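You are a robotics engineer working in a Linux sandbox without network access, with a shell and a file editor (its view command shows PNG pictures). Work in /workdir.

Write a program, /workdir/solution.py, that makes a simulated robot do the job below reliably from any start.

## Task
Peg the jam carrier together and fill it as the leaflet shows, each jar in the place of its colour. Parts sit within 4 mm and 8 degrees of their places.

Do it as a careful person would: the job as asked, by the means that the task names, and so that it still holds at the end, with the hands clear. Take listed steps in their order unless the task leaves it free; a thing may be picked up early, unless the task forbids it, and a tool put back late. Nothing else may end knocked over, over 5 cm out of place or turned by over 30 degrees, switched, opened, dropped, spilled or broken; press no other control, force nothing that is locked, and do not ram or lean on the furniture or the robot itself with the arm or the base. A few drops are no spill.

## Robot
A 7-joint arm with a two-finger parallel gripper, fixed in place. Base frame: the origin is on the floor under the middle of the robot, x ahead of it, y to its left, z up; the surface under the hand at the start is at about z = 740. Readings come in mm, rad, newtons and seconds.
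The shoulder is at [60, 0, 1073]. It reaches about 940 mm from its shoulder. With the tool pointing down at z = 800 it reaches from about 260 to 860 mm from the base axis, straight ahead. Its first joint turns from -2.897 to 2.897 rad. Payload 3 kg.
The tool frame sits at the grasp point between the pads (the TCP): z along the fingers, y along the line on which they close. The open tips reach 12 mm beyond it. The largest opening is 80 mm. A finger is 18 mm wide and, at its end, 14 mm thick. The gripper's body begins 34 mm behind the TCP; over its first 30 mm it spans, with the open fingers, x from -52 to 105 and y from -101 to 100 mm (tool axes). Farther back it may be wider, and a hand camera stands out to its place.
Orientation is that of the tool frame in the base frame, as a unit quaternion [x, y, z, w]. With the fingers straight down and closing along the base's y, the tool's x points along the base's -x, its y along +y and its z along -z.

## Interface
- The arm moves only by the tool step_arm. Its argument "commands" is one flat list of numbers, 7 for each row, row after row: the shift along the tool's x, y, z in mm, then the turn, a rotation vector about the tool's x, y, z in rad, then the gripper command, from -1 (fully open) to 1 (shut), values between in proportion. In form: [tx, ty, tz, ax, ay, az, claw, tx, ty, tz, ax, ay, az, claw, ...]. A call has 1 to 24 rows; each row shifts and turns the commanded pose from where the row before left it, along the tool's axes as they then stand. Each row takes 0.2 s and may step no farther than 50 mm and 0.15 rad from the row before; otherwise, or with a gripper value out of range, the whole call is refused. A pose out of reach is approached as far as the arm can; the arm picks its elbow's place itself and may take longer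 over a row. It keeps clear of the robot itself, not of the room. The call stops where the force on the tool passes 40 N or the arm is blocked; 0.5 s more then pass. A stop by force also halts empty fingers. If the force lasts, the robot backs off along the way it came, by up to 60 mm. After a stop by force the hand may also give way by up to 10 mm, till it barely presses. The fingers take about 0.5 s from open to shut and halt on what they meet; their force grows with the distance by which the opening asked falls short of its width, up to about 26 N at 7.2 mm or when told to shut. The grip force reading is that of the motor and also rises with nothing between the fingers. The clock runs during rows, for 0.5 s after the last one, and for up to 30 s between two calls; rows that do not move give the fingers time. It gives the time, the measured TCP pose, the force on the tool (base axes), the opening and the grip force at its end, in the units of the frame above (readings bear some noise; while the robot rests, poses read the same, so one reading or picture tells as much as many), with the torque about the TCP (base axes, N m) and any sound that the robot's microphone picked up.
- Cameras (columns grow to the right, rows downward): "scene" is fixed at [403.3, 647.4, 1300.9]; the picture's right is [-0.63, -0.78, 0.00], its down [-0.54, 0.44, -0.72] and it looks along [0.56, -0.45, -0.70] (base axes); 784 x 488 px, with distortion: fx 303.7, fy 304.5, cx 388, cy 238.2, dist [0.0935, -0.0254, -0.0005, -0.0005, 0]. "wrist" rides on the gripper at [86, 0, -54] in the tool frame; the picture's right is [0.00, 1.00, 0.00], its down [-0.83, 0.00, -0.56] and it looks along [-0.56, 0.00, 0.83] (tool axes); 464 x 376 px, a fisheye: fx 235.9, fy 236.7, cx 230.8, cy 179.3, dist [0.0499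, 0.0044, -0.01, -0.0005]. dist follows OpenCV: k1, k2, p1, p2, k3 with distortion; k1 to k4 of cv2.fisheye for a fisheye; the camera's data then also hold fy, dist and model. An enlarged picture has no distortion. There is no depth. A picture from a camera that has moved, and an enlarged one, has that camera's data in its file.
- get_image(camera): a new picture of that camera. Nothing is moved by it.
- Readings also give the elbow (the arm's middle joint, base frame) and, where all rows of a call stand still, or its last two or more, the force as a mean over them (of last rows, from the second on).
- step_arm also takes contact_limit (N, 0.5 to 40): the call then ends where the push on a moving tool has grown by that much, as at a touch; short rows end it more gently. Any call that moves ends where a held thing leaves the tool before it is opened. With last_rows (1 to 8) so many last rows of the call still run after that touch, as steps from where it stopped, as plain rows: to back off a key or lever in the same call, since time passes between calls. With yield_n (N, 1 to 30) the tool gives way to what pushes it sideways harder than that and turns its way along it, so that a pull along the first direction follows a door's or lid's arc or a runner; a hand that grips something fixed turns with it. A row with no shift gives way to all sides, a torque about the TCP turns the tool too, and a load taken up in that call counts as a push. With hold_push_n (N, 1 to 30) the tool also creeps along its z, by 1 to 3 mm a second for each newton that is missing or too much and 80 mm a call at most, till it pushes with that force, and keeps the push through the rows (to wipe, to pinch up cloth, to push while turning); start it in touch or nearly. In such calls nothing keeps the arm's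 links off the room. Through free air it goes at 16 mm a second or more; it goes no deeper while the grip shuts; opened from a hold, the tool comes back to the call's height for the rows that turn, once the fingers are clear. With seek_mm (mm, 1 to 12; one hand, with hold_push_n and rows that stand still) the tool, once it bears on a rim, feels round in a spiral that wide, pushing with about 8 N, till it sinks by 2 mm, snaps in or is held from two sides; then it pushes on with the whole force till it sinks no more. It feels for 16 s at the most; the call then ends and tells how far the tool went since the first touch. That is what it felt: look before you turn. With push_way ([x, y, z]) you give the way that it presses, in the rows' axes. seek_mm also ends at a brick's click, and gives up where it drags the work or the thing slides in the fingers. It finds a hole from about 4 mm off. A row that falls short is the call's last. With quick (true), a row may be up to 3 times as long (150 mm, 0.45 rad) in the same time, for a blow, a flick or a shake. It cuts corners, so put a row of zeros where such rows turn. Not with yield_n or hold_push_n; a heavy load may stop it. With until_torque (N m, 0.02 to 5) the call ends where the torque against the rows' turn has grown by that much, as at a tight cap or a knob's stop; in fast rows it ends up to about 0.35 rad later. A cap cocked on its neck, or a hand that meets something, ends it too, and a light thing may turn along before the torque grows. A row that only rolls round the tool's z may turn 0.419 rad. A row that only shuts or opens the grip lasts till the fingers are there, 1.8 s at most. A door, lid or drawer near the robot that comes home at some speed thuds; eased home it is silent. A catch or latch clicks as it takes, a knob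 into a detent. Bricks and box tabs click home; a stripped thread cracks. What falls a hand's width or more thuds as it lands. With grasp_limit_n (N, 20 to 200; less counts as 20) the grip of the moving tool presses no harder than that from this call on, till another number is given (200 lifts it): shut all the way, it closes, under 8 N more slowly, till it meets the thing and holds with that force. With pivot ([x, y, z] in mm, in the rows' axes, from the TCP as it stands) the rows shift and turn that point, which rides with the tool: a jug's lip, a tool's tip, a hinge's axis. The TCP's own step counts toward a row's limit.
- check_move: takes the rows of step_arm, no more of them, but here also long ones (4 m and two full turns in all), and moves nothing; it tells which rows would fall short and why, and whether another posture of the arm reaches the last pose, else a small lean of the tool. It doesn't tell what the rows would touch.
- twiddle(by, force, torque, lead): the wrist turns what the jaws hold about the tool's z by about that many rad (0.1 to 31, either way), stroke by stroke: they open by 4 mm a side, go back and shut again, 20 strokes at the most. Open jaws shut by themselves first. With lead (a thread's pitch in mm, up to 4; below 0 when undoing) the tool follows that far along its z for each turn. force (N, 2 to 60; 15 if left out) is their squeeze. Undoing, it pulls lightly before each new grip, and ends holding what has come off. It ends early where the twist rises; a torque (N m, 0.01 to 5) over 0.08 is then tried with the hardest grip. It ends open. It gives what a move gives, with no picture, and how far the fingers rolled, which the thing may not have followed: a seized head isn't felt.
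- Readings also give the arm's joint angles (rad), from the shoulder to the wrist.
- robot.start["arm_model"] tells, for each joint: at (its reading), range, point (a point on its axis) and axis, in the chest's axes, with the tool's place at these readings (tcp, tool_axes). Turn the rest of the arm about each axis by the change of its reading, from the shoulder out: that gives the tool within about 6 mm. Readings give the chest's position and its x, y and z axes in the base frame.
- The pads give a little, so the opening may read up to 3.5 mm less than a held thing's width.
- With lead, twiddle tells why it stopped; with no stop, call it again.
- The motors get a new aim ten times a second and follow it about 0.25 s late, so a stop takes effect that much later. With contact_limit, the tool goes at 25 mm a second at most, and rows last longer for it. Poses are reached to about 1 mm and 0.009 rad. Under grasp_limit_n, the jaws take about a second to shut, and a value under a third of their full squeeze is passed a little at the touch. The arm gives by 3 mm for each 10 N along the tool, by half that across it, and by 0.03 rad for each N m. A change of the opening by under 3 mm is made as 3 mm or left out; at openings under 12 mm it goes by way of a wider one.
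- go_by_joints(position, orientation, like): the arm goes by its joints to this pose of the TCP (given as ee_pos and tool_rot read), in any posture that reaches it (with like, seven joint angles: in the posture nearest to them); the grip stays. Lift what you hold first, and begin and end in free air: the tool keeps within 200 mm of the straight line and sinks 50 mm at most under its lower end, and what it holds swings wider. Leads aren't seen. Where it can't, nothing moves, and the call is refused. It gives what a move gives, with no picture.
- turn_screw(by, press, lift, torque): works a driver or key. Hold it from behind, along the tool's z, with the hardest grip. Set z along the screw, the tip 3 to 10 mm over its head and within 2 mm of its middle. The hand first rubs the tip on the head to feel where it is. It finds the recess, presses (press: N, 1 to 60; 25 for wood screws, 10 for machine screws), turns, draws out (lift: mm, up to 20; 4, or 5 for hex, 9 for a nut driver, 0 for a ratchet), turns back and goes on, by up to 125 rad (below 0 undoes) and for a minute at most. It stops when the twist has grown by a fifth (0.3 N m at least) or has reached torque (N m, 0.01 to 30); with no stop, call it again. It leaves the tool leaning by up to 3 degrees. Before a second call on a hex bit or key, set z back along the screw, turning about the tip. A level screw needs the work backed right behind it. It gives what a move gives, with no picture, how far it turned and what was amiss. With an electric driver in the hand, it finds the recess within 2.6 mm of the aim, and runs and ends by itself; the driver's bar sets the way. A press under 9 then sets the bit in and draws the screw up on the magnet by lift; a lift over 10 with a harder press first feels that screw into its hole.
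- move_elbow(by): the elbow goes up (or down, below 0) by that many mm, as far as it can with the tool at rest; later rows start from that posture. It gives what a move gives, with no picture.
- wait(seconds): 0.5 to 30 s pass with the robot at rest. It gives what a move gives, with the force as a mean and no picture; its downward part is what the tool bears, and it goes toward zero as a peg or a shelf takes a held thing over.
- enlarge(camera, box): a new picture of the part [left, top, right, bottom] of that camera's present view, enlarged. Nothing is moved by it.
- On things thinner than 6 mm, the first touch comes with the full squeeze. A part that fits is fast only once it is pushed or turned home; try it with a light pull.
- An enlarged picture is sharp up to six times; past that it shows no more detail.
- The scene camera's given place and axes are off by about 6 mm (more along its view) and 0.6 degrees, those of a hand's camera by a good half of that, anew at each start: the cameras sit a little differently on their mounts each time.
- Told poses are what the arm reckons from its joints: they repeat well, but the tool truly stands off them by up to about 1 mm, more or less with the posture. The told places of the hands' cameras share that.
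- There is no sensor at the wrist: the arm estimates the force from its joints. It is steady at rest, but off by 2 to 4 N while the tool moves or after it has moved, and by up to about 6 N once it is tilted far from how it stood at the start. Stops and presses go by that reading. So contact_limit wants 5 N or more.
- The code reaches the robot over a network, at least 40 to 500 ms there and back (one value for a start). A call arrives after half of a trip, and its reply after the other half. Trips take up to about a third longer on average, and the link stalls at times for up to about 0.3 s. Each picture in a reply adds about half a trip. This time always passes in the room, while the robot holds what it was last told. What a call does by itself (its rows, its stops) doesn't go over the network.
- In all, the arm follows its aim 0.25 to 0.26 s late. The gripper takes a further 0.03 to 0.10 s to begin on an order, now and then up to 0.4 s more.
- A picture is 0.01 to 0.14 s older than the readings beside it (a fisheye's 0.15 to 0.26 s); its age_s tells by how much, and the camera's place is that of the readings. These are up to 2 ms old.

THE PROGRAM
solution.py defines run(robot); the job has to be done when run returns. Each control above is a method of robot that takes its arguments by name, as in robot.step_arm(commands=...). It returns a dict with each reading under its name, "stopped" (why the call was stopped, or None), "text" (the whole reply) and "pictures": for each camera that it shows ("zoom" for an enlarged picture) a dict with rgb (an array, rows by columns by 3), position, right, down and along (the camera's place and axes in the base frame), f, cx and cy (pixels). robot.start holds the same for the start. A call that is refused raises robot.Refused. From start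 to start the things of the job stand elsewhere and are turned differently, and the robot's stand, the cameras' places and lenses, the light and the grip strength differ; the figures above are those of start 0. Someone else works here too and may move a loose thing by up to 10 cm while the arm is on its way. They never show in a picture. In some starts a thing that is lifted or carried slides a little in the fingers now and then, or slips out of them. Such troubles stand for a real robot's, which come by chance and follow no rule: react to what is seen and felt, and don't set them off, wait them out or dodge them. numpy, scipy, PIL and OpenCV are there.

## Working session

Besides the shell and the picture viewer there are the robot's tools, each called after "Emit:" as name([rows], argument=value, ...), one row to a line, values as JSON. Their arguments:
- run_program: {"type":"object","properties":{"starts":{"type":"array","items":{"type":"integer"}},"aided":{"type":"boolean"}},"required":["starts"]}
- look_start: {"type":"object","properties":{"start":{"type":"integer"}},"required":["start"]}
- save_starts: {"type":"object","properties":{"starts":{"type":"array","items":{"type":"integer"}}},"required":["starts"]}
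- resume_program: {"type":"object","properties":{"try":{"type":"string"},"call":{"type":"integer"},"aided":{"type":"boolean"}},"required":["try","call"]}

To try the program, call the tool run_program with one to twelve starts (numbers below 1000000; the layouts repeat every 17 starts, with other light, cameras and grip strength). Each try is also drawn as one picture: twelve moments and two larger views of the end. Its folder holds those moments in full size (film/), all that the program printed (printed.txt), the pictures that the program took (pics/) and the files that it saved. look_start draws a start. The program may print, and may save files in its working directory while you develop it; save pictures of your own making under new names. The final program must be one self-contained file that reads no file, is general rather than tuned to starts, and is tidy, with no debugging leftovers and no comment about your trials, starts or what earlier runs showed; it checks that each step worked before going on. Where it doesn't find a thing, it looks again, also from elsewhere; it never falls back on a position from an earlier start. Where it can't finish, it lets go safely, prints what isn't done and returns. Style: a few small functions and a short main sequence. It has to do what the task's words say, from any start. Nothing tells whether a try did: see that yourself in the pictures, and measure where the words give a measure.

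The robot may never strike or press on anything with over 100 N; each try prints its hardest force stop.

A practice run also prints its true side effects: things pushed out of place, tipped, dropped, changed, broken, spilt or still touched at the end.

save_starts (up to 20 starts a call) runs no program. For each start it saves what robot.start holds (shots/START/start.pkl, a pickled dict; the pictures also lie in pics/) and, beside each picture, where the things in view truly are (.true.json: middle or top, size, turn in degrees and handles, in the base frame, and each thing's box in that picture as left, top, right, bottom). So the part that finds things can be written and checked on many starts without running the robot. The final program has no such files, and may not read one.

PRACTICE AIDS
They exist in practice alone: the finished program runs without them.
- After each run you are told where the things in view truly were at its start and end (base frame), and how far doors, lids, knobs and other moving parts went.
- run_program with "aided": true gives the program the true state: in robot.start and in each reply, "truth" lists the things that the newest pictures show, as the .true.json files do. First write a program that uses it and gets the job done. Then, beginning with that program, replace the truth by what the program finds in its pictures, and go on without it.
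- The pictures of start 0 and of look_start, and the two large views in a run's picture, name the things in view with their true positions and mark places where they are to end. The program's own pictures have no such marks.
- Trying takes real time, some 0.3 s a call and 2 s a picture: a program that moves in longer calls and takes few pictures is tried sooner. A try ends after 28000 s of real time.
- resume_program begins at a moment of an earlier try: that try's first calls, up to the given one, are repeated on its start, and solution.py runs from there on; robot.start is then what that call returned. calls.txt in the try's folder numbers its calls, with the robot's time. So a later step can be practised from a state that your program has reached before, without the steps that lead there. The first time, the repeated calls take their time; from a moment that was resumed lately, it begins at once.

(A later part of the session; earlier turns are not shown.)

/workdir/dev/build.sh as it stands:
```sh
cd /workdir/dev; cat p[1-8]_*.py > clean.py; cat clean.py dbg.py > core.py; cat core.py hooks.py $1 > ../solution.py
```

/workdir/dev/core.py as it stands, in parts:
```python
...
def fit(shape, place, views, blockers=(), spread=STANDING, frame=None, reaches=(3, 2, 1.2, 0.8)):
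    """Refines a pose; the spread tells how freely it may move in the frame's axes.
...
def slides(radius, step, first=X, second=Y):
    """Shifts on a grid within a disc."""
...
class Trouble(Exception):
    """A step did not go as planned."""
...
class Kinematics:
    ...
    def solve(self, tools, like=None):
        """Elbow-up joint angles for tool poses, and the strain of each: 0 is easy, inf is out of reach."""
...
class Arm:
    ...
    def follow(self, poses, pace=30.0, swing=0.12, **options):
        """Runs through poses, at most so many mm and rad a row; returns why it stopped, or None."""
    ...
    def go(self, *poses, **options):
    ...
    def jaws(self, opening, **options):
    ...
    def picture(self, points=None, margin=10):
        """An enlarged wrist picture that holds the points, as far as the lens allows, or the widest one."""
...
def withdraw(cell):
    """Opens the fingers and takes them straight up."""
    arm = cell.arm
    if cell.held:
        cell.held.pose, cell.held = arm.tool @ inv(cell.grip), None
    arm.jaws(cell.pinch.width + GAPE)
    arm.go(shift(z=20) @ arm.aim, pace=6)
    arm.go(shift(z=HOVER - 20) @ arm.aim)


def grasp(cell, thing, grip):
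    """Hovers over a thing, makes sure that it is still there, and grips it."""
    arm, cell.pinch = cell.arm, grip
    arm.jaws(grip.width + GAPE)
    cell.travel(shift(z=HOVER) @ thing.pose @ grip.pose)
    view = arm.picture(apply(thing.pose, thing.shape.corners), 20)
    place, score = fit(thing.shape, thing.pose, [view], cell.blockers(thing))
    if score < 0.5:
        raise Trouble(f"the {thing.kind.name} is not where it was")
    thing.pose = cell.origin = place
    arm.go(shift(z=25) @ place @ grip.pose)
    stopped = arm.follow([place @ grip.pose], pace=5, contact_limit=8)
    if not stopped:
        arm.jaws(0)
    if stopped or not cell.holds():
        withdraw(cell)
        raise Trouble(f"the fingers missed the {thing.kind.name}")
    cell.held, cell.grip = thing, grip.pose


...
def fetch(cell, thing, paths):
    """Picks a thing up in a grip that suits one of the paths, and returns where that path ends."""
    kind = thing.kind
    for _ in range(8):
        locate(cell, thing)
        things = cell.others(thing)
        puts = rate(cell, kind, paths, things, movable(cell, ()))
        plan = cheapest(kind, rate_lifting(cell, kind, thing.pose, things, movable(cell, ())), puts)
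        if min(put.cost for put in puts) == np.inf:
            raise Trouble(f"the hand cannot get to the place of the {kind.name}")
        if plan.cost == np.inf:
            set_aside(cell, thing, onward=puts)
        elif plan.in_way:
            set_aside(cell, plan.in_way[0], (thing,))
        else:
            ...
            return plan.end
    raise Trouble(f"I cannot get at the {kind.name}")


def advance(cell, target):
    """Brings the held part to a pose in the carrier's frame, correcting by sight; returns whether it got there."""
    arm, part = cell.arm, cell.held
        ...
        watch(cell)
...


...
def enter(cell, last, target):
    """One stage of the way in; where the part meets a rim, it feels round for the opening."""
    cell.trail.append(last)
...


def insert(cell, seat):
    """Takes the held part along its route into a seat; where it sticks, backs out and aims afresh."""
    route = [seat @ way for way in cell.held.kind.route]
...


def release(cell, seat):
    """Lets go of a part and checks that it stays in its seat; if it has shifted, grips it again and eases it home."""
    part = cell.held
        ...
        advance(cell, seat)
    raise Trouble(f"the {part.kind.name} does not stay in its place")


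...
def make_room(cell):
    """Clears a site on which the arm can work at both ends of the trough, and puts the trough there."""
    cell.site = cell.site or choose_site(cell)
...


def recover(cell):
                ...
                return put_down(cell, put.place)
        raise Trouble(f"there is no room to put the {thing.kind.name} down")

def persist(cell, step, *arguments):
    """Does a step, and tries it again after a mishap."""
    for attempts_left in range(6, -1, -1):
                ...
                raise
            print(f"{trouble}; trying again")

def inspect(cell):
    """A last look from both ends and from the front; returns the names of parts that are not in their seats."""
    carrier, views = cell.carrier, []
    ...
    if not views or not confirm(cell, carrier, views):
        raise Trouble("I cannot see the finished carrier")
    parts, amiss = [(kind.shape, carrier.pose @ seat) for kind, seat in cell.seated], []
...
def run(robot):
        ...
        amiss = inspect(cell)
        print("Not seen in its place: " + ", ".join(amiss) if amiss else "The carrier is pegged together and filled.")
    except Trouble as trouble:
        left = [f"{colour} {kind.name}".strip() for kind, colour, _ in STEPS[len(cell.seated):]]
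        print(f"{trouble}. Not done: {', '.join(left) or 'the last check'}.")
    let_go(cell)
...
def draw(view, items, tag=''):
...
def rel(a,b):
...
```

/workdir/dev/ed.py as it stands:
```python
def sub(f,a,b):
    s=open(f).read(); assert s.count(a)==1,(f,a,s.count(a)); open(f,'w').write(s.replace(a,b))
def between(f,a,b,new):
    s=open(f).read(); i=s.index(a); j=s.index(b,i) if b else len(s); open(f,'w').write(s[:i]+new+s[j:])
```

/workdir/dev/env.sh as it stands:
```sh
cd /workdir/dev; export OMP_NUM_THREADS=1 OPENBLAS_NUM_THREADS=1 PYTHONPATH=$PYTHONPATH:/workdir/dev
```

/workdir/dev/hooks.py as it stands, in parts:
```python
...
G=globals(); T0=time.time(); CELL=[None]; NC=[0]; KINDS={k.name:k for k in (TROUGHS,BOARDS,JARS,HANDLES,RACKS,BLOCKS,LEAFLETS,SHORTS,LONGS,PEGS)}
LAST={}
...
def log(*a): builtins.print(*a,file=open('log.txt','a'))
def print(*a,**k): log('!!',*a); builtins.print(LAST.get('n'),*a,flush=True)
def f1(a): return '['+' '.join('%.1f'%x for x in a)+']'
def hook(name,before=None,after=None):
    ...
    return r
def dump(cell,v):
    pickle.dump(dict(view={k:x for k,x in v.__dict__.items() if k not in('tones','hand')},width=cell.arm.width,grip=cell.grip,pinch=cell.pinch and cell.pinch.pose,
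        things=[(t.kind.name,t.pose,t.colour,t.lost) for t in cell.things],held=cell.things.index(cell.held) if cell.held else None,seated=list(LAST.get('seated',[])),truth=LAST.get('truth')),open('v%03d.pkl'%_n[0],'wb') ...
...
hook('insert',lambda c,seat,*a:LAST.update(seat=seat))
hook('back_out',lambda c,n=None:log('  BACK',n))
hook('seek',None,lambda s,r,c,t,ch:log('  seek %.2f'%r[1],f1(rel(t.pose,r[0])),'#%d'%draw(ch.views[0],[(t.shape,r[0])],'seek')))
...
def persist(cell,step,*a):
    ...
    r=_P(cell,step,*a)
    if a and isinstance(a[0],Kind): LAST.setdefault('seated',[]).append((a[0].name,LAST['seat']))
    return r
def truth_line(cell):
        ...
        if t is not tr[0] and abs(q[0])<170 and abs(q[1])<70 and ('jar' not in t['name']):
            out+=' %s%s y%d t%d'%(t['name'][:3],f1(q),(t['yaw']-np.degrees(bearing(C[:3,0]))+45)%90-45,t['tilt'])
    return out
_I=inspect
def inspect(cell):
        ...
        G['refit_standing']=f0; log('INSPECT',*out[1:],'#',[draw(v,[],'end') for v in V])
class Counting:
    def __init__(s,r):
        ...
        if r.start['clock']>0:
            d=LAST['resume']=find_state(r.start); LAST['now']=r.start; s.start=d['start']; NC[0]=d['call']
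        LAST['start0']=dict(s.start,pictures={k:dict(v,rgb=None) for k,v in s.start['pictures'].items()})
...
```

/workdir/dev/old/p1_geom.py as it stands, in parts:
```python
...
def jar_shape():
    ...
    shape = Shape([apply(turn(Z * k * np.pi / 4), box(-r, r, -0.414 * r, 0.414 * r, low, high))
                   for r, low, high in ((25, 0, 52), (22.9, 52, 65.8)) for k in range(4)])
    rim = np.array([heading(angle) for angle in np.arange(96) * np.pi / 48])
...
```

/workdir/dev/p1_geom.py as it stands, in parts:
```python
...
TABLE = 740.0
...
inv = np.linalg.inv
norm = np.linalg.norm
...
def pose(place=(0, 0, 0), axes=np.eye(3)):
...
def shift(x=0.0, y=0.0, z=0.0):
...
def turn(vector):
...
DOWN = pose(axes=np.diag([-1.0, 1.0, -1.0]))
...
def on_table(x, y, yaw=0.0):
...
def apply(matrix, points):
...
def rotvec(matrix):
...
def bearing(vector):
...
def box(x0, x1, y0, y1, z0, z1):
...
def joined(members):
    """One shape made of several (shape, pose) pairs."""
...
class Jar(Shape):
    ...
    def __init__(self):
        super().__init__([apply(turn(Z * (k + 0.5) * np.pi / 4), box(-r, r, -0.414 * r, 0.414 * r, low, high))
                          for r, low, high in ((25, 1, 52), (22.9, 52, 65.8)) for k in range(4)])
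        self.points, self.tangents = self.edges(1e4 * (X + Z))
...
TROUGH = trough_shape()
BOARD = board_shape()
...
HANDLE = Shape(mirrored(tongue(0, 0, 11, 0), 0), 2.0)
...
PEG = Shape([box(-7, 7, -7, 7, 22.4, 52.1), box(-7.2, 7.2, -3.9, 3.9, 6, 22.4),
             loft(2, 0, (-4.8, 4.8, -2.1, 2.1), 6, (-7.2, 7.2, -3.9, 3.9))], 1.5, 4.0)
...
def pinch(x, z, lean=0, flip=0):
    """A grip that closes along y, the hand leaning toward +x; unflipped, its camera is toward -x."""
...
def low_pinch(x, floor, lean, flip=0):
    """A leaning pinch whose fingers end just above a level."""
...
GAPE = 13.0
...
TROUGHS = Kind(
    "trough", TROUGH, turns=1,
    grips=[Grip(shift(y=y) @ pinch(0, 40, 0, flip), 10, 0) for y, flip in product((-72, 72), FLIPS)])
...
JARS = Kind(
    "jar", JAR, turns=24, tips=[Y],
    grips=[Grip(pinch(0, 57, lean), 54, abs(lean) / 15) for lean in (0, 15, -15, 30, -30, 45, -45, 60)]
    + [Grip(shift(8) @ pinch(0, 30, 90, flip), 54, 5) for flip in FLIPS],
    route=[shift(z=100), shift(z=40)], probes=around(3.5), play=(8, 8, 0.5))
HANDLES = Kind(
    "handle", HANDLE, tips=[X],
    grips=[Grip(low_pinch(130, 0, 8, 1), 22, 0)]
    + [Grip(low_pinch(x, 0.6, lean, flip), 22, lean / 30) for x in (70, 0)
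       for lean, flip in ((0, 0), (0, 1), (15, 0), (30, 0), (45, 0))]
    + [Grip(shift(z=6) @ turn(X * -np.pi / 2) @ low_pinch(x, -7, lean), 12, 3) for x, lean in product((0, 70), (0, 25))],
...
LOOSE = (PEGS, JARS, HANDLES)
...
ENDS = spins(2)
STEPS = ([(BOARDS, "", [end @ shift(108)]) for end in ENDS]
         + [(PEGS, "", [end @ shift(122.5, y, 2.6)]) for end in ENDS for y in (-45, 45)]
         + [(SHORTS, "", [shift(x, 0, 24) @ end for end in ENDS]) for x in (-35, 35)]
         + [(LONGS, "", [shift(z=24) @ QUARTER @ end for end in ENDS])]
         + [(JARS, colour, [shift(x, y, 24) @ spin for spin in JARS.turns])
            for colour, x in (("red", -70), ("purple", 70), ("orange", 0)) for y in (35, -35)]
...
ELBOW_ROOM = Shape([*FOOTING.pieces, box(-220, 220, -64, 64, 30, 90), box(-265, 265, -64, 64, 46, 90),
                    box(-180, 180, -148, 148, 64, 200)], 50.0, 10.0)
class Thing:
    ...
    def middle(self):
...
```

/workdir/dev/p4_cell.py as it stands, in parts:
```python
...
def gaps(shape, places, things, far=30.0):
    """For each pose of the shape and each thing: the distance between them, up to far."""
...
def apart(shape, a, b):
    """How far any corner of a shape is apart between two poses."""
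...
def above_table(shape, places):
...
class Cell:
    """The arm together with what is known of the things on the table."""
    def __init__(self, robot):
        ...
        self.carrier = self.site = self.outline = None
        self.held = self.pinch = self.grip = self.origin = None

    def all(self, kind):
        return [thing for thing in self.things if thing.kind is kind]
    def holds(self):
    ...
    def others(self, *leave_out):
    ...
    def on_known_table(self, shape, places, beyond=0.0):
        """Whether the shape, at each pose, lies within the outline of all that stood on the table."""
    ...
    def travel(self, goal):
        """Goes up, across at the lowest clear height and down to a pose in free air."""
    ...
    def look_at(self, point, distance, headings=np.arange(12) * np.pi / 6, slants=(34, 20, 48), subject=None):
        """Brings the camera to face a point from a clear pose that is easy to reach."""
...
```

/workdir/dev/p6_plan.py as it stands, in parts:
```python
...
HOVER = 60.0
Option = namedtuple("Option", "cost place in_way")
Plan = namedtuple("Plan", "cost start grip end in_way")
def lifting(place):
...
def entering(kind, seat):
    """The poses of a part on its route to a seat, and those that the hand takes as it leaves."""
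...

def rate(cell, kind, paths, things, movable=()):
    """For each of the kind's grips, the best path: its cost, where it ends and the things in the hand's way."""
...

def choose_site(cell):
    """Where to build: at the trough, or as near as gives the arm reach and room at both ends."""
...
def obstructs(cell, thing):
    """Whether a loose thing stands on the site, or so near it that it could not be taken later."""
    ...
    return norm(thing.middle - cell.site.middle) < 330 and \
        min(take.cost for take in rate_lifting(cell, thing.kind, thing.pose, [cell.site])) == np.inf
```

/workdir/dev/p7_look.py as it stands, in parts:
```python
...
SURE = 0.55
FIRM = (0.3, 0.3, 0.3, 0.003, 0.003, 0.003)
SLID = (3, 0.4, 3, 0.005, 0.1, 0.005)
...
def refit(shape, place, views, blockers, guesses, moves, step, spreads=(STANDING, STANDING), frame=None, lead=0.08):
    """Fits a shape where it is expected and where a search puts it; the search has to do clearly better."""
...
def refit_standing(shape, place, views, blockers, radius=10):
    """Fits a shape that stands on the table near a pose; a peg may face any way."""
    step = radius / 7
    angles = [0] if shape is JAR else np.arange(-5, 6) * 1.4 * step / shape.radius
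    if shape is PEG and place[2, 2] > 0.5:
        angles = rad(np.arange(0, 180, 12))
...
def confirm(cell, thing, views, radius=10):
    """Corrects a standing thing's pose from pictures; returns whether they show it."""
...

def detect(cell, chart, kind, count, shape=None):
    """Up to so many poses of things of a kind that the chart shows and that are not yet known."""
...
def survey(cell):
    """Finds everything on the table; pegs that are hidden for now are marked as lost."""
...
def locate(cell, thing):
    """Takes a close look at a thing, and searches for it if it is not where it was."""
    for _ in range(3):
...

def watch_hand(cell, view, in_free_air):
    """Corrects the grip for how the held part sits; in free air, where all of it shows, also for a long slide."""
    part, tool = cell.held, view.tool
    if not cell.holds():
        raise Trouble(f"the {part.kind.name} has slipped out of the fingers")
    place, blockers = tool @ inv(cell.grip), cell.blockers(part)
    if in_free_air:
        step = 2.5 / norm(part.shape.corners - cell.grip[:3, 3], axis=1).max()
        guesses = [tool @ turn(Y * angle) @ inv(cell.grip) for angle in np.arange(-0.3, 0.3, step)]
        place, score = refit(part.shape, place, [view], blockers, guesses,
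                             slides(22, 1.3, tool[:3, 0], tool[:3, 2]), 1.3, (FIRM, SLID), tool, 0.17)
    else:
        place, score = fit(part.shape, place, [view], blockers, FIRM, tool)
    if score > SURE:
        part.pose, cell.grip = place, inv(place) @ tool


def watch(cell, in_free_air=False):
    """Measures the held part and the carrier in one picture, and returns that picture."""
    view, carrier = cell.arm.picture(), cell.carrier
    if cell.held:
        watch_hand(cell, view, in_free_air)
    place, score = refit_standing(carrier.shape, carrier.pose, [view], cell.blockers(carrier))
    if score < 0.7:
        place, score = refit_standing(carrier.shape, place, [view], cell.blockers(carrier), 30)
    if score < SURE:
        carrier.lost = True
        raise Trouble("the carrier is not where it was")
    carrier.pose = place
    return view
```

```bash
. /workdir/dev/env.sh
cat > /tmp/e.py <<'E'
from ed import *
sub('p1_geom.py','low_pinch(130, 0, 8, 1)','low_pinch(130, 0, 7, 1)')
f='p4_cell.py'
sub(f,"        self.held = self.pinch = self.grip = self.origin = None\n","        self.held = self.pinch = self.grip = self.origin = None\n        self.latest = self.shunned = None\n")

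f='p6_plan.py'
between(f,'def rate(cell','def choose_site','''def rate(cell, grips, paths, things, movable=()):
    """For each grip, the best of the paths: its cost, where it ends and the things in the hand's way."""
    paths, options = np.array(paths), []
    fixed = np.array([thing not in movable for thing in things] + [True])
    margins = np.array([0.5 if thing.kind is TROUGHS else 5 for thing in things] + [0.8])
    tools = np.array([paths @ grip.pose for grip in grips])
    joints, strains = cell.arm.kinematics.solve(tools.reshape(-1, 4, 4))
    joints, strains = joints.reshape(tools.shape[:3] + (7,)), strains.reshape(tools.shape[:3]).max(2)
    for grip, ways, postures, strain in zip(grips, tools, joints, strains):
        best = Option(np.inf, None, [])
        for k in np.argsort(strain):
            if strain[k] < best.cost:
                spare = cell.room(ways[k], postures[k], grip.width + GAPE, things, 20.0).min(0) - margins
                in_way = [thing for thing, room in zip(things, spare) if room <= 0]
                cost = strain[k] + 1.5 * (1 - np.clip(spare[:-1], 0, 15).min(initial=15) / 15) ** 2 + 3 * len(in_way)
                if (spare[fixed] > 0).all() and cost < best.cost:
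                    best = Option(cost, paths[k, -1], in_way)
        options.append(best)
    return options


def rate_lifting(cell, thing, place, things, movable=()):
    """Rates the grips by which a thing is taken from a pose or put there; one in the hand keeps its grip."""
    grips = [cell.pinch] if thing is cell.held else thing.kind.grips
    return rate(cell, grips, [lifting(place @ spin) for spin in thing.kind.turns], things, movable)


def cheapest(grips, takes, puts):
    """The best plan to take a part and to put it somewhere in one and the same grip."""
    return min((Plan(grip.cost + take.cost + put.cost, take.place, grip, put.place, take.in_way + put.in_way)
                for grip, take, put in zip(grips, takes, puts)), key=lambda plan: plan.cost)


def free_spots(cell, thing, rest):
    """Poses on open table, clear of the carrier's site and easy to reach, the best first."""
    kind, shoulder = thing.kind, cell.arm.kinematics.shoulder[:2]
    yaws = np.arange(0, 2 * np.pi / (len(kind.turns) if rest[2, 2] > 0.5 else 1), np.pi / 4)
    places = np.array([on_table(*spot, bearing(spot - shoulder) + yaw) @ rest for yaw in yaws
                       for spot in (cell.site.pose[:3, 3] + slides(560, 35))[:, :2]
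                       if 320 < norm(spot - shoulder) < 700 and norm(spot - cell.shunned) > 60])
    places = places[cell.on_known_table(kind.shape, places)]
    room = gaps(kind.shape, places, cell.others(thing) + [Thing(TROUGHS, cell.site.pose, ELBOW_ROOM)], 70.0)
    room = np.minimum(room[:, :-1].min(1), room[:, -1] + 25 * (room[:, -1] > 5))
    spots = places[:, :2, 3]
    merit = room - abs(norm(spots - shoulder, axis=1) - 500) / 8 - norm(spots - thing.middle[:2], axis=1) / 40
    return places[[k for k in np.argsort(-merit) if room[k] > 14]]


def plan_aside(cell, thing, grips, takes, onward=None, drop=0.0):
    """A plan to put a thing on a free spot, in the handiest rest that it can be brought into, or None.

    Onward rates its grips for what is to follow from there.
    """
    things = cell.others(thing) + [cell.site]
    for rest in thing.kind.rests if min(take.cost for take in takes) < np.inf else ():
        plans, ratings = [], []
        for place in free_spots(cell, thing, rest)[:40]:
            ratings.append(rate_lifting(cell, thing, shift(z=drop) @ place, things))
            plan, sequel = cheapest(grips, takes, ratings[-1]), cheapest(grips, ratings[-1], onward or ratings[-1])
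            plans += [plan._replace(cost=plan.cost + min(sequel.cost, 50))] if plan.cost < np.inf else []
            if sum(plan.cost < 50 for plan in plans) == 8:
                break
        if plans:
            return min(plans, key=lambda plan: plan.cost)
        onward = [min(options, key=lambda option: option.cost) for options in zip(*ratings)]
    return None


''')
sub(f,"rate_lifting(cell, thing.kind, thing.pose, [cell.site])","rate_lifting(cell, thing, thing.pose, [cell.site])")
sub('p4_cell.py',"        self.latest = self.shunned = None\n","        self.latest, self.shunned = None, np.zeros(2)\n")

f='p7_look.py'
sub(f,'''    """Fits a shape that stands on the table near a pose; a peg may face any way."""''','''    """Fits a shape that stands near a pose; a peg on the table may face any way."""''')
sub(f,"if shape is PEG and place[2, 2] > 0.5:","if shape is PEG and place[2, 3] < TABLE + 1:")
sub(f,'''def detect(cell''','''def refit_seated(kind, home, views, blockers):
    """Fits a part at its seat, free to lie off it where it has play."""
    moves = np.array(list(product(*[np.arange(-(play // 1.3), play // 1.3 + 1) * 1.3 for play in kind.play])))
    spread = (*kind.play / 2, 1e-5, 1e-5, 1e-5)
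    return refit(kind.shape, home, views, blockers, [home], moves @ home[:3, :3].T, 1.3, (spread, spread), home)


def detect(cell''')
between(f,'def watch_hand(','','''def watch_hand(cell, view, in_free_air):
    """Corrects the grip for how the held part sits; in free air, where all of it shows, also for a long slide."""
    part, tool = cell.held, view.tool
    if not cell.holds():
        raise Trouble(f"the {part.kind.name} has slipped out of the fingers")
    place, blockers = tool @ inv(cell.grip), cell.blockers(part)
    if in_free_air:
        step = 2.5 / norm(part.shape.corners - cell.grip[:3, 3], axis=1).max()
        guesses = [tool @ turn(Y * angle) @ inv(cell.grip) for angle in np.arange(-0.35, 0.35, step)]
        place, score = refit(part.shape, place, [view], blockers, guesses,
                             slides(22, 1.3, tool[:3, 0], tool[:3, 2]), 1.3, (FIRM, SLID), tool, 0.17)
    else:
        place, score = fit(part.shape, place, [view], blockers, FIRM, tool)
    if score > SURE:
        part.pose, cell.grip = place, inv(place) @ tool
    slide = inv(cell.pinch.pose) @ cell.grip
    if in_free_air and (norm(slide[:3, 3]) > 4.5 or norm(rotvec(slide)) > 0.1):
        cell.pinch = cell.pinch._replace(pose=cell.grip)
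        raise Trouble(f"the {part.kind.name} has slid in the fingers")


def watch(cell, in_free_air=False):
    """Measures the held part and the carrier in one picture, and returns that picture."""
    carrier, arm = cell.carrier, cell.arm
    points = [apply(carrier.pose, carrier.shape.corners), [arm.tool[:3, 3]]]
    if cell.held:
        points.append(apply(arm.tool @ inv(cell.grip), cell.held.shape.corners))
    view = arm.picture(np.concatenate(points), 20)
    if cell.held:
        watch_hand(cell, view, in_free_air)
    place, score = refit_standing(carrier.shape, carrier.pose, [view], cell.blockers(carrier))
    if score < 0.7:
        place, score = refit_standing(carrier.shape, place, [view], cell.blockers(carrier), 30)
    if score < SURE:
        carrier.lost = True
        raise Trouble("the carrier is not where it was")
    carrier.pose = place
    return view


def tip_miss(cell, frame, end):
    """How far the handle's tip is beside and over the slot at one end, by a close-up; None if they do not show."""
    board, other = frame @ shift(end, 0, -132), (BOARD, frame @ shift(-end, 0, -132))
    view = cell.arm.picture(apply(board, box(0, 0, -28, 28, 118, 168)))
    place, spread = view.tool @ inv(cell.grip), (0.01, 3, 3, 1e-5, 1e-5, 1e-5)
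    moves, hinge = slides(7, 0.5, frame[:3, 1], frame[:3, 2]), pose(view.tool[:3, 3], frame[:3, :3])
    board, seen = refit(BOARD, board, [view], [other, (HANDLE, place)], [board], moves, 0.5, (spread, spread), board)
    guesses = [hinge @ turn(Y * angle) @ inv(hinge) @ place for angle in np.arange(-4, 5) * 0.012]
    place, shown = refit(HANDLE, place, [view], [other], guesses, moves, 0.5, (spread, spread), frame)
    return (apply(inv(board) @ place, (-143, 0, 6)) - 138 * Z) * (Y + Z) if min(seen, shown) > 0.4 else None
''')
E
python3 /tmp/e.py
cat > p8_main.py <<'E'


# ---------------------------------------------------------------- taking and putting down

def withdraw(cell):
    """Opens the fingers and takes them straight up."""
    arm = cell.arm
    if cell.held:
        cell.held.pose, cell.held = arm.tool @ inv(cell.grip), None
    cell.trail = []
    arm.jaws(cell.pinch.width + GAPE)
    arm.go(shift(z=20) @ arm.aim, pace=6)
    arm.go(shift(z=HOVER - 20) @ arm.aim)


def grasp(cell, thing, grip):
    """Hovers over a thing, makes sure that it is still there, and grips it."""
    arm, cell.pinch, cell.latest = cell.arm, grip, thing
    arm.jaws(grip.width + GAPE)
    cell.travel(shift(z=HOVER) @ thing.pose @ grip.pose)
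    view = arm.picture(apply(thing.pose, thing.shape.corners), 20)
    place, score = fit(thing.shape, thing.pose, [view], cell.blockers(thing))
    if score < 0.5:
        raise Trouble(f"the {thing.kind.name} is not where it was")
    thing.pose = cell.origin = place
    arm.go(shift(z=25) @ place @ grip.pose, pace=16)
    arm.follow([place @ grip.pose], pace=5, contact_limit=8)
    arrived = norm((place @ grip.pose - arm.tool)[:3, 3]) < 3.5
    if arrived:
        arm.jaws(0)
    if not arrived or not cell.holds():
        withdraw(cell)
        raise Trouble(f"the fingers missed the {thing.kind.name}")
    cell.held, cell.grip = thing, grip.pose


def pick(cell, thing, plan):
    thing.pose = plan.start
    grasp(cell, thing, plan.grip)
    cell.arm.go(shift(z=20) @ cell.arm.aim, pace=6)
    cell.arm.go(shift(z=HOVER - 20) @ cell.arm.aim, pace=15)


def put_down(cell, place):
    """Stands the held thing on the table; a spot where that fails is shunned next time."""
    arm, thing, cell.shunned = cell.arm, cell.held, place[:2, 3]
    cell.travel(shift(z=HOVER + 20) @ place @ cell.grip)
    watch_hand(cell, arm.picture(), True)
    arm.go(shift(z=25) @ place @ cell.grip, pace=16)
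    arm.go(shift(z=5) @ place @ cell.grip, pace=5, contact_limit=8)
    arm.follow([shift(z=-0.4) @ place @ cell.grip], pace=2, contact_limit=6)
    withdraw(cell)
    thing.pose, cell.shunned = shift(z=-above_table(thing.shape, place[None])[0] * (thing.kind is not JARS)) @ place, np.zeros(2)


def topple(cell, handle):
    """Strokes a handle that lies on its edge over onto its face, with the shut fingers."""
    arm, over = cell.arm, turn(X * -np.pi / 2)
    face = on_table(*handle.middle[:2], bearing(handle.pose[:3, 0]))
    face = min((face @ end for end in ENDS), key=lambda end: norm(rotvec(inv(arm.aim) @ end @ DOWN)))
    arm.jaws(0)
    arm.go(face @ shift(0, -26, 60) @ DOWN, pace=16)
    arm.go(face @ shift(0, -26, 25) @ DOWN, face @ shift(0, -20, 25) @ DOWN, face @ shift(0, -2, 33) @ DOWN,
           face @ shift(0, -2, 40) @ DOWN, pace=4, contact_limit=10)
    arm.go(shift(z=HOVER) @ arm.aim)
    handle.pose = face @ shift(y=17)


def movable(cell, waiting):
    return [thing for thing in cell.things if thing.kind in LOOSE and thing not in waiting]


def set_aside(cell, thing, waiting=(), onward=None):
    """Puts a thing on a free spot, or first does so with a thing that is in the way of that."""
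    takes = rate_lifting(cell, thing, thing.pose, cell.others(thing), movable(cell, waiting))
    plan = plan_aside(cell, thing, thing.kind.grips, takes, onward)
    if not plan:
        raise Trouble(f"I find no way to shift the {thing.kind.name}")
    if plan.in_way:
        return set_aside(cell, locate(cell, plan.in_way[0]), (*waiting, thing))
    pick(cell, thing, plan)
    put_down(cell, plan.end)
    if thing.kind is HANDLES and thing.pose[2, 2] < 0.5:
        topple(cell, thing)


def fetch(cell, thing, paths):
    """Picks a thing up in a grip that suits one of the paths, and returns where that path ends."""
    kind = thing.kind
    for _ in range(8):
        locate(cell, thing)
        things, loose = cell.others(thing), movable(cell, ())
        puts = rate(cell, kind.grips, paths, things, loose)
        plan = cheapest(kind.grips, rate_lifting(cell, thing, thing.pose, things, loose), puts)
        if min(put.cost for put in puts) == np.inf:
            raise Trouble(f"the hand cannot get to the place of the {kind.name}")
        if plan.cost == np.inf:
            set_aside(cell, thing, onward=puts)
        elif plan.in_way:
            set_aside(cell, locate(cell, plan.in_way[0]), (thing,))
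        else:
            pick(cell, thing, plan)
            return plan.end
    raise Trouble(f"I cannot get at the {kind.name}")


# ---------------------------------------------------------------- fitting parts in

def advance(cell, target):
    """Brings the held part to a pose in the carrier's frame, correcting by sight; returns whether it got there."""
    arm, part = cell.arm, cell.held
    for limit in (10, 16, 24):
        before = cell.carrier.pose
        stopped = arm.follow([before @ target @ cell.grip @ inv(arm.tool) @ arm.aim], pace=5, contact_limit=limit)
        watch(cell)
        miss = apart(part.shape, part.pose, cell.carrier.pose @ target)
        shoved = norm((cell.carrier.pose - before)[:3, 3]) > 6
        if miss < 1.2 + part.shape.radius / 250 or (stopped or shoved) and miss > 7:
            break
    return miss < 2.2 + part.shape.radius / 100


def enter(cell, last, target):
    """One stage of the way in; where the part meets a rim, it feels round for the opening."""
    cell.trail.append(last)
    if advance(cell, target):
        return True
    for probe in cell.held.kind.probes:
        ways = [cell.carrier.pose @ way @ cell.grip for way in (last, last @ probe)]
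        cell.arm.follow(ways, pace=5, contact_limit=20)
        if advance(cell, target @ probe):
            cell.grip = probe @ cell.grip
            return True
    return False


def sight(cell, seat, end):
    """Lines the handle's tip up with the slot at one end; for the far one it turns about the near one."""
    for _ in range(5):
        frame = cell.carrier.pose @ seat
        miss = tip_miss(cell, frame, end)
        if miss is None or norm(miss) < 0.7:
            return
        hinge = frame @ shift(108, 0, 6)
        move = shift(*-miss) if end > 0 else turn(np.cross(X, miss) / 202)
        cell.arm.follow([hinge @ move @ inv(hinge) @ cell.arm.aim], pace=3, contact_limit=15)


def push(cell, seat, goal):
    """Slides the handle straight along the carrier till it is so far from its seat; returns whether it got there."""
    for _ in range(3):
        frame = cell.carrier.pose @ seat
        to_go = goal - (inv(frame) @ cell.held.pose)[0, 3]
        cell.arm.follow([shift(*frame[:3, 0] * to_go) @ cell.arm.aim], pace=5, contact_limit=15)
        watch(cell)
        miss = abs(goal - (inv(cell.carrier.pose @ seat) @ cell.held.pose)[0, 3])
        if not 1.2 < miss < 5:
            break
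    return miss < 5


def thread(cell, seat):
    """Runs the handle through both slots; returns whether it is home."""
    for end, stops, depth in ((108, (265,), 248), (-108, (140, 49), 19)):
        for stop in stops:
            advance(cell, seat @ shift(stop))
            cell.trail.append(seat @ shift(stop))
        for _ in range(4):
            sight(cell, seat, end)
            if push(cell, seat, depth):
                break
            push(cell, seat, stop)
        else:
            return False
    return push(cell, seat, 0)


def back_out(cell):
    """Takes the held part back out of the carrier, the way it came; lets go of one that is stuck."""
    while cell.trail:
        if not advance(cell, cell.trail.pop()) and not cell.trail:
            if gaps(cell.held.shape, cell.held.pose[None], [cell.carrier])[0, 0] < 2:
                withdraw(cell)
                raise Trouble(f"the {cell.latest.kind.name} is stuck")


def insert(cell, seat):
    """Takes the held part along its route into a seat; where it sticks, backs out and aims afresh."""
    kind = cell.held.kind
    route = [seat @ way for way in kind.route]
    cell.travel(cell.carrier.pose @ route[0] @ cell.grip)
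    for _ in range(2):
        watch(cell, True)
        cell.arm.go(cell.carrier.pose @ route[0] @ cell.grip, pace=16)
        cell.trail = route[:1] if kind is HANDLES else []
        if thread(cell, seat) if kind is HANDLES else all(enter(cell, *stage) for stage in zip(route, route[1:])):
            return
        back_out(cell)
    raise Trouble(f"the {kind.name} did not go in")


def off_seat(cell, part, seat):
    return norm(part.middle - apply(cell.carrier.pose @ seat, part.shape.middle))


def release(cell, seat):
    """Lets go of a part and checks that it stays in its seat; if it has shifted, grips it again and eases it home."""
    part = cell.held
    for _ in range(3):
        withdraw(cell)
        view = watch(cell)
        part.pose, score = refit_seated(part.kind, cell.carrier.pose @ seat, [view], cell.blockers(part))
        if score < SURE:
            part.pose = cell.carrier.pose @ seat
            locate(cell, part)
        if off_seat(cell, part, seat) < 2.8:
            return
        if score < SURE:
            break
        grasp(cell, part, cell.pinch)
        push(cell, seat, 0) if part.kind is HANDLES else advance(cell, seat)
    raise Trouble(f"the {part.kind.name} does not stay in its place")


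# ---------------------------------------------------------------- the job

def make_room(cell):
    """Clears a site on which the arm can work at both ends of the trough, and puts the trough there."""
    cell.site = cell.site or choose_site(cell)
    while in_way := [thing for thing in movable(cell, ()) if not thing.lost and obstructs(cell, thing)]:
        set_aside(cell, locate(cell, max(in_way, key=lambda thing: thing.shape.bounds[1, 2])))
    if apart(TROUGH, cell.carrier.pose, cell.site.pose) > 5:
        put_down(cell, fetch(cell, cell.carrier, [lifting(cell.site.pose)]))
        cell.site.pose = locate(cell, cell.carrier).pose


def install(cell, kind, colour, seats):
    """One step of the leaflet: fetches a part of a kind, the one last handled or else the handiest, and seats it."""
    carrier, seat = cell.carrier, seats[0]

    def effort(thing):
        takes = rate_lifting(cell, thing, thing.pose, cell.others(thing), movable(cell, ()))
        return 99 * thing.lost + min(20, *(take.cost for take in takes)) + off_seat(cell, thing, seat) / 100

    if carrier.lost:
        locate(cell, carrier)
    parts = [thing for thing in cell.all(kind) if thing.colour == colour]
    part = cell.latest if cell.latest in parts else min(parts, key=effort)
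    cell.site.pose = start = carrier.pose
    if off_seat(cell, part, seat) > 15 or off_seat(cell, locate(cell, part), seat) > 3:
        seat = inv(start) @ fetch(cell, part, [entering(kind, start @ seat) for seat in seats])
        insert(cell, seat)
        release(cell, seat)
    cell.things.remove(part)
    cell.seated.append((kind, seat))
    carrier.shape = joined([(carrier.shape, pose()), (kind.shape, seat)])


def recover(cell):
    """After a mishap: puts down what the hand holds, or finds what has slipped out of it."""
    arm, thing = cell.arm, cell.held
    if thing and not cell.holds():
        fall = (arm.tool @ inv(cell.grip) - cell.origin)[:2, 3]
        thing.pose, thing.lost, cell.held, cell.trail = shift(*fall) @ cell.origin, True, None, []
        arm.go(shift(z=HOVER) @ arm.aim, pace=5, contact_limit=15)
        locate(cell, thing)
    elif thing:
        back_out(cell)
        for drop in (0, 4, 12):
            if plan := plan_aside(cell, thing, [cell.pinch], [Option(0, None, [])], drop=drop):
                return put_down(cell, plan.end)
        raise Trouble(f"there is no room to put the {thing.kind.name} down")


def persist(cell, step, *arguments):
    """Does a step, and tries it again after a mishap."""
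    for attempts_left in range(9, -1, -1):
        try:
            recover(cell)
            return step(cell, *arguments)
        except Trouble as trouble:
            if not attempts_left:
                raise
            print(f"{trouble}; trying again")


def inspect(cell):
    """A last look from both ends and from the front; returns the names of parts that are not in their seats."""
    carrier, views = cell.carrier, []
    for way in (np.pi, 0, np.pi / 2):
        with suppress(Trouble):
            cell.look_at(carrier.middle, 380, bearing(carrier.pose[:3, 0]) + way + np.array([0, 0.4, -0.4]), (30, 20, 10))
            views.append(cell.arm.picture(apply(carrier.pose, carrier.shape.corners)))
    if not views or not confirm(cell, carrier, views):
        raise Trouble("I cannot see the finished carrier")
    parts, amiss = [(kind.shape, carrier.pose @ seat) for kind, seat in cell.seated], []
    for k, (kind, seat) in enumerate(cell.seated):
        place, score = refit_seated(kind, carrier.pose @ seat, views, [(TROUGH, carrier.pose)] + parts[:k] + parts[k + 1:])
        if score < 0.4 or off_seat(cell, Thing(kind, place), seat) > 4:
            amiss.append(kind.name)
    return amiss


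def let_go(cell):
    """Puts a held thing down, on a free spot or else on what is under it, and lifts the hand clear."""
    arm = cell.arm
    with suppress(Trouble):
        if cell.held and cell.holds():
            recover(cell)
    if cell.held and cell.holds():
        height = above_table(cell.held.shape, (arm.aim @ inv(cell.grip))[None])[0]
        arm.follow([shift(z=-height) @ arm.aim], pace=5, contact_limit=6)
        arm.jaws(cell.pinch.width + GAPE)
    arm.follow([shift(z=max(0, TABLE + 300 - arm.aim[2, 3])) @ arm.aim], contact_limit=15)


def run(robot):
    cell = Cell(robot)
    try:
        survey(cell)
        persist(cell, make_room)
        for step in STEPS:
            persist(cell, install, *step)
        amiss = inspect(cell)
        print("Not seen in its place: " + ", ".join(amiss) if amiss else "The carrier is pegged together and filled.")
    except Trouble as trouble:
        left = [f"{colour} {kind.name}".strip() for kind, colour, _ in STEPS[len(cell.seated):]]
        print(f"{trouble}. Not done: {', '.join(left) or 'the last check'}.")
    let_go(cell)
E
cat > /tmp/e.py <<'E'
from ed import *
f='p7_look.py'
sub(f,'''22)]):
            return
''','''22)]):
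            return thing
''')
sub(f,'"""Takes a close look at a thing, and searches for it if it is not where it was."""','"""Takes a close look at a thing, searches for it if it is not where it was, and returns it."""')
f='p8_main.py'
sub(f,'''    thing.pose, cell.shunned = shift(z=-above_table(thing.shape, place[None])[0] * (thing.kind is not JARS)) @ place, np.zeros(2)
''','''    thing.pose, cell.shunned = shift(z=-above_table(thing.shape, place[None])[0]) @ place, np.zeros(2)
''')
sub(f,"    arm, over = cell.arm, turn(X * -np.pi / 2)\n    face = on_table(","    arm, face = cell.arm, on_table(")
sub('p1_geom.py','((25, 1, 52), (22.9','((25, 0, 52), (22.9')
f='hooks.py'
sub(f,"hook('back_out',lambda c,n=None:log('  BACK',n))","""hook('back_out',lambda c:log('  BACK',len(c.trail)))
def _rs(s,r,kind,home,views,bl):
    if len(views)==1: log('  seated',f1(rel(home,r[0])[:3]),'%.2f'%r[1],'#%d'%draw(views[0],[(kind.shape,r[0])],'seated'))
    else: LAST.setdefault('insp',[]).append('%s(%.2f)'%(f1(rel(home,r[0])[:3]),r[1])); LAST['V']=views
hook('refit_seated',None,_rs)
_TM=tip_miss
def tip_miss(cell,frame,end):
    f0=G['refit']; R=[]
    def f(*a,**k): r=f0(*a,**k); R.append(r); return r
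    G['refit']=f
    try: m=_TM(cell,frame,end)
    finally: G['refit']=f0
    v=LAST['v']; dump(cell,v,frame=frame,end=end)
    log('  tip',None if m is None else f1(m[1:]),'board',f1(rel(frame@shift(end,0,-132),R[0][0])[1:3]),'%.2f %.2f'%(R[0][1],R[1][1]),'F',f1(cell.arm.reading['wrist_force']),'#%d'%draw(v,[(BOARD,R[0][0]),(HANDLE,R[1][0])],'tip'))
    if LAST.get('truth'): log('      ',truth_line(cell))
    return m""")
sub(f,"def dump(cell,v):\n    pickle.dump(dict(","def dump(cell,v,**extra):\n    pickle.dump(dict(**extra,")
between(f,"_I=inspect","class Counting","""hook('inspect',None,lambda s,r,c:log('INSPECT',*LAST['insp'],'#',[draw(v,[],'end') for v in LAST['V']]))
""")
sub(f,"s.start=d['start']; NC","s.start=d['start']; s.start['pictures']['wrist']['rgb']=np.zeros((376,464,3),np.uint8); NC")
sub(f,"(t['yaw']-np.degrees(bearing(C[:3,0]))+45)%90-45,t['tilt'])","(t['yaw']-np.degrees(bearing(C[:3,0]))+45)%90-45,t['tilt']) if not(t['name'].endswith('divider') or t['name']=='peg' and q[2]<60) or LAST['n']<16 else ''")
sub(f,"LAST.setdefault('seated',[]).append((a[0].name,LAST['seat']))","LAST.setdefault('seated',[]).append((a[0].name,cell.seated[-1][1]))")
E
python3 /tmp/e.py && sh build.sh && python3 -c "import sys; sys.path.insert(0,'/workdir'); import solution" && grep -h 'STEP 16' ../runs/021_start*/log.txt
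```

```text
== STEP 16 handle call 607 real 1322 clock 1012
== STEP 16 handle call 573 real 1230 clock 909
== STEP 16 handle call 579 real 1047 clock 807
== STEP 16 handle call 543 real 1063 clock 794
```

Emit:
resume_program(try="021_start3", call=579, aided=true)

```text
start 3: the program ran to its end; ended at 1600 s after 488 calls; force stops 0; side effects: none; picture: runs/022_start3/film.png
truly, at the start (base frame, mm): carrier trough middle [306.0, 590.0, 770.0], turned -102.0 degrees; end board middle [-60.0, 482.0, 826.0], turned 1.0 degrees; short divider middle [26.0, 484.0, 763.0], turned 1.0 degrees; end board middle [-18.0, 483.0, 826.0], turned 1.0 degrees; short divider middle [66.0, 485.0, 763.0], turned 1.0 degrees; long divider middle [106.0, 485.0, 763.0], turned 91.0 degrees; handle bar middle [375.0, 382.0, 746.0], turned 172.0 degrees; peg middle [-38.0, 655.0, 766.0], turned 26.0 degrees; peg middle [25.0, 775.0, 766.0], turned -1.0 degrees; peg middle [163.0, 524.0, 766.0], turned 101.0 degrees; peg middle [-95.0, 672.0, 766.0], turned 22.0 degrees; peg middle [130.0, 749.0, 766.0], turned -152.0 degrees; peg middle [167.0, 615.0, 766.0], turned 43.0 degrees; strawberry jam jar middle [669.0, 608.0, 773.0], turned 52.0 degrees; strawberry jam jar middle [456.0, 481.0, 773.0], turned -178.0 degrees; peach jam jar middle [624.0, 515.0, 773.0], turned -77.0 degrees
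truly, at the end (base frame, mm): carrier trough middle [305.0, 573.0, 770.0], turned -27.0 degrees; end board middle [208.0, 622.0, 821.0], turned -27.0 degrees; short divider middle [336.0, 557.0, 782.0], turned -27.0 degrees; end board middle [401.0, 522.0, 821.0], turned 153.0 degrees; short divider middle [274.0, 589.0, 782.0], turned 153.0 degrees; long divider middle [305.0, 573.0, 782.0], turned 152.0 degrees; handle bar middle [304.0, 572.0, 877.0], turned 153.0 degrees; peg middle [413.0, 517.0, 889.0], turned 153.0 degrees; peg middle [175.0, 589.0, 769.0], turned -27.0 degrees; peg middle [393.0, 476.0, 769.0], turned 153.0 degrees; peg middle [195.0, 628.0, 889.0], turned -27.0 degrees; peg middle [216.0, 669.0, 769.0], turned 153.0 degrees; peg middle [435.0, 557.0, 769.0], turned 153.0 degrees; strawberry jam jar middle [227.0, 574.0, 797.0], turned 68.0 degrees; strawberry jam jar middle [258.0, 635.0, 797.0], turned 3.0 degrees; peach jam jar middle [321.0, 603.0, 797.0], turned -57.0 degrees
18 the arm stopped: the held thing left the tool; the commanded pose is now the measured one; trying again
18 I cannot find the peg; trying again
18 I cannot find the peg; trying again
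18 the arm stopped: stopped in row 5: the held thing left the tool; the commanded pose is now the measured one; trying again
18 The carrier is pegged together and filled.
18 END real 2112 calls 1067
```

Emit:
resume_program(try="021_start15", call=573, aided=true)

```text
start 15: the program ran to its end; ended at 1140 s after 125 calls; force stops 0; side effects: none; picture: runs/023_start15/film.png
truly, at the start (base frame, mm): carrier trough middle [452.0, 305.0, 770.0], turned -48.0 degrees; end board middle [98.0, 552.0, 826.0], turned -38.0 degrees; short divider middle [166.0, 500.0, 763.0], turned -38.0 degrees; end board middle [131.0, 527.0, 826.0], turned -38.0 degrees; short divider middle [197.0, 475.0, 763.0], turned -38.0 degrees; long divider middle [229.0, 451.0, 763.0], turned 52.0 degrees; handle bar middle [480.0, 52.0, 746.0], turned -63.0 degrees; peg middle [517.0, 497.0, 766.0], turned -152.0 degrees; peg middle [223.0, 666.0, 766.0], turned 19.0 degrees; peg middle [239.0, 718.0, 766.0], turned 156.0 degrees; peg middle [467.0, 506.0, 766.0], turned -64.0 degrees; peg middle [558.0, 452.0, 766.0], turned 170.0 degrees; peg middle [579.0, 357.0, 766.0], turned -60.0 degrees; strawberry jam jar middle [640.0, -90.0, 773.0], turned -111.0 degrees; strawberry jam jar middle [890.0, 195.0, 773.0], turned -47.0 degrees; peach jam jar middle [743.0, 40.0, 773.0], turned 121.0 degrees
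truly, at the end (base frame, mm): carrier trough middle [455.0, 305.0, 770.0], turned -48.0 degrees; end board middle [382.0, 386.0, 821.0], turned -48.0 degrees; short divider middle [479.0, 279.0, 782.0], turned -48.0 degrees; end board middle [527.0, 223.0, 821.0], turned 132.0 degrees; short divider middle [432.0, 332.0, 782.0], turned 132.0 degrees; long divider middle [455.0, 306.0, 782.0], turned -48.0 degrees; handle bar middle [454.0, 304.0, 877.0], turned -48.0 degrees; peg middle [339.0, 366.0, 769.0], turned -48.0 degrees; peg middle [536.0, 213.0, 889.0], turned 132.0 degrees; peg middle [373.0, 396.0, 889.0], turned -49.0 degrees; peg middle [406.0, 427.0, 769.0], turned -48.0 degrees; peg middle [503.0, 183.0, 769.0], turned 132.0 degrees; strawberry jam jar middle [382.0, 334.0, 797.0], turned -110.0 degrees; strawberry jam jar middle [433.0, 381.0, 797.0], turned 118.0 degrees; peach jam jar middle [429.0, 281.0, 797.0], turned 139.0 degrees; peach jam jar middle [482.0, 329.0, 797.0], turned -33.0 degrees
18 The carrier is pegged together and filled.
18 END real 1409 calls 698
```

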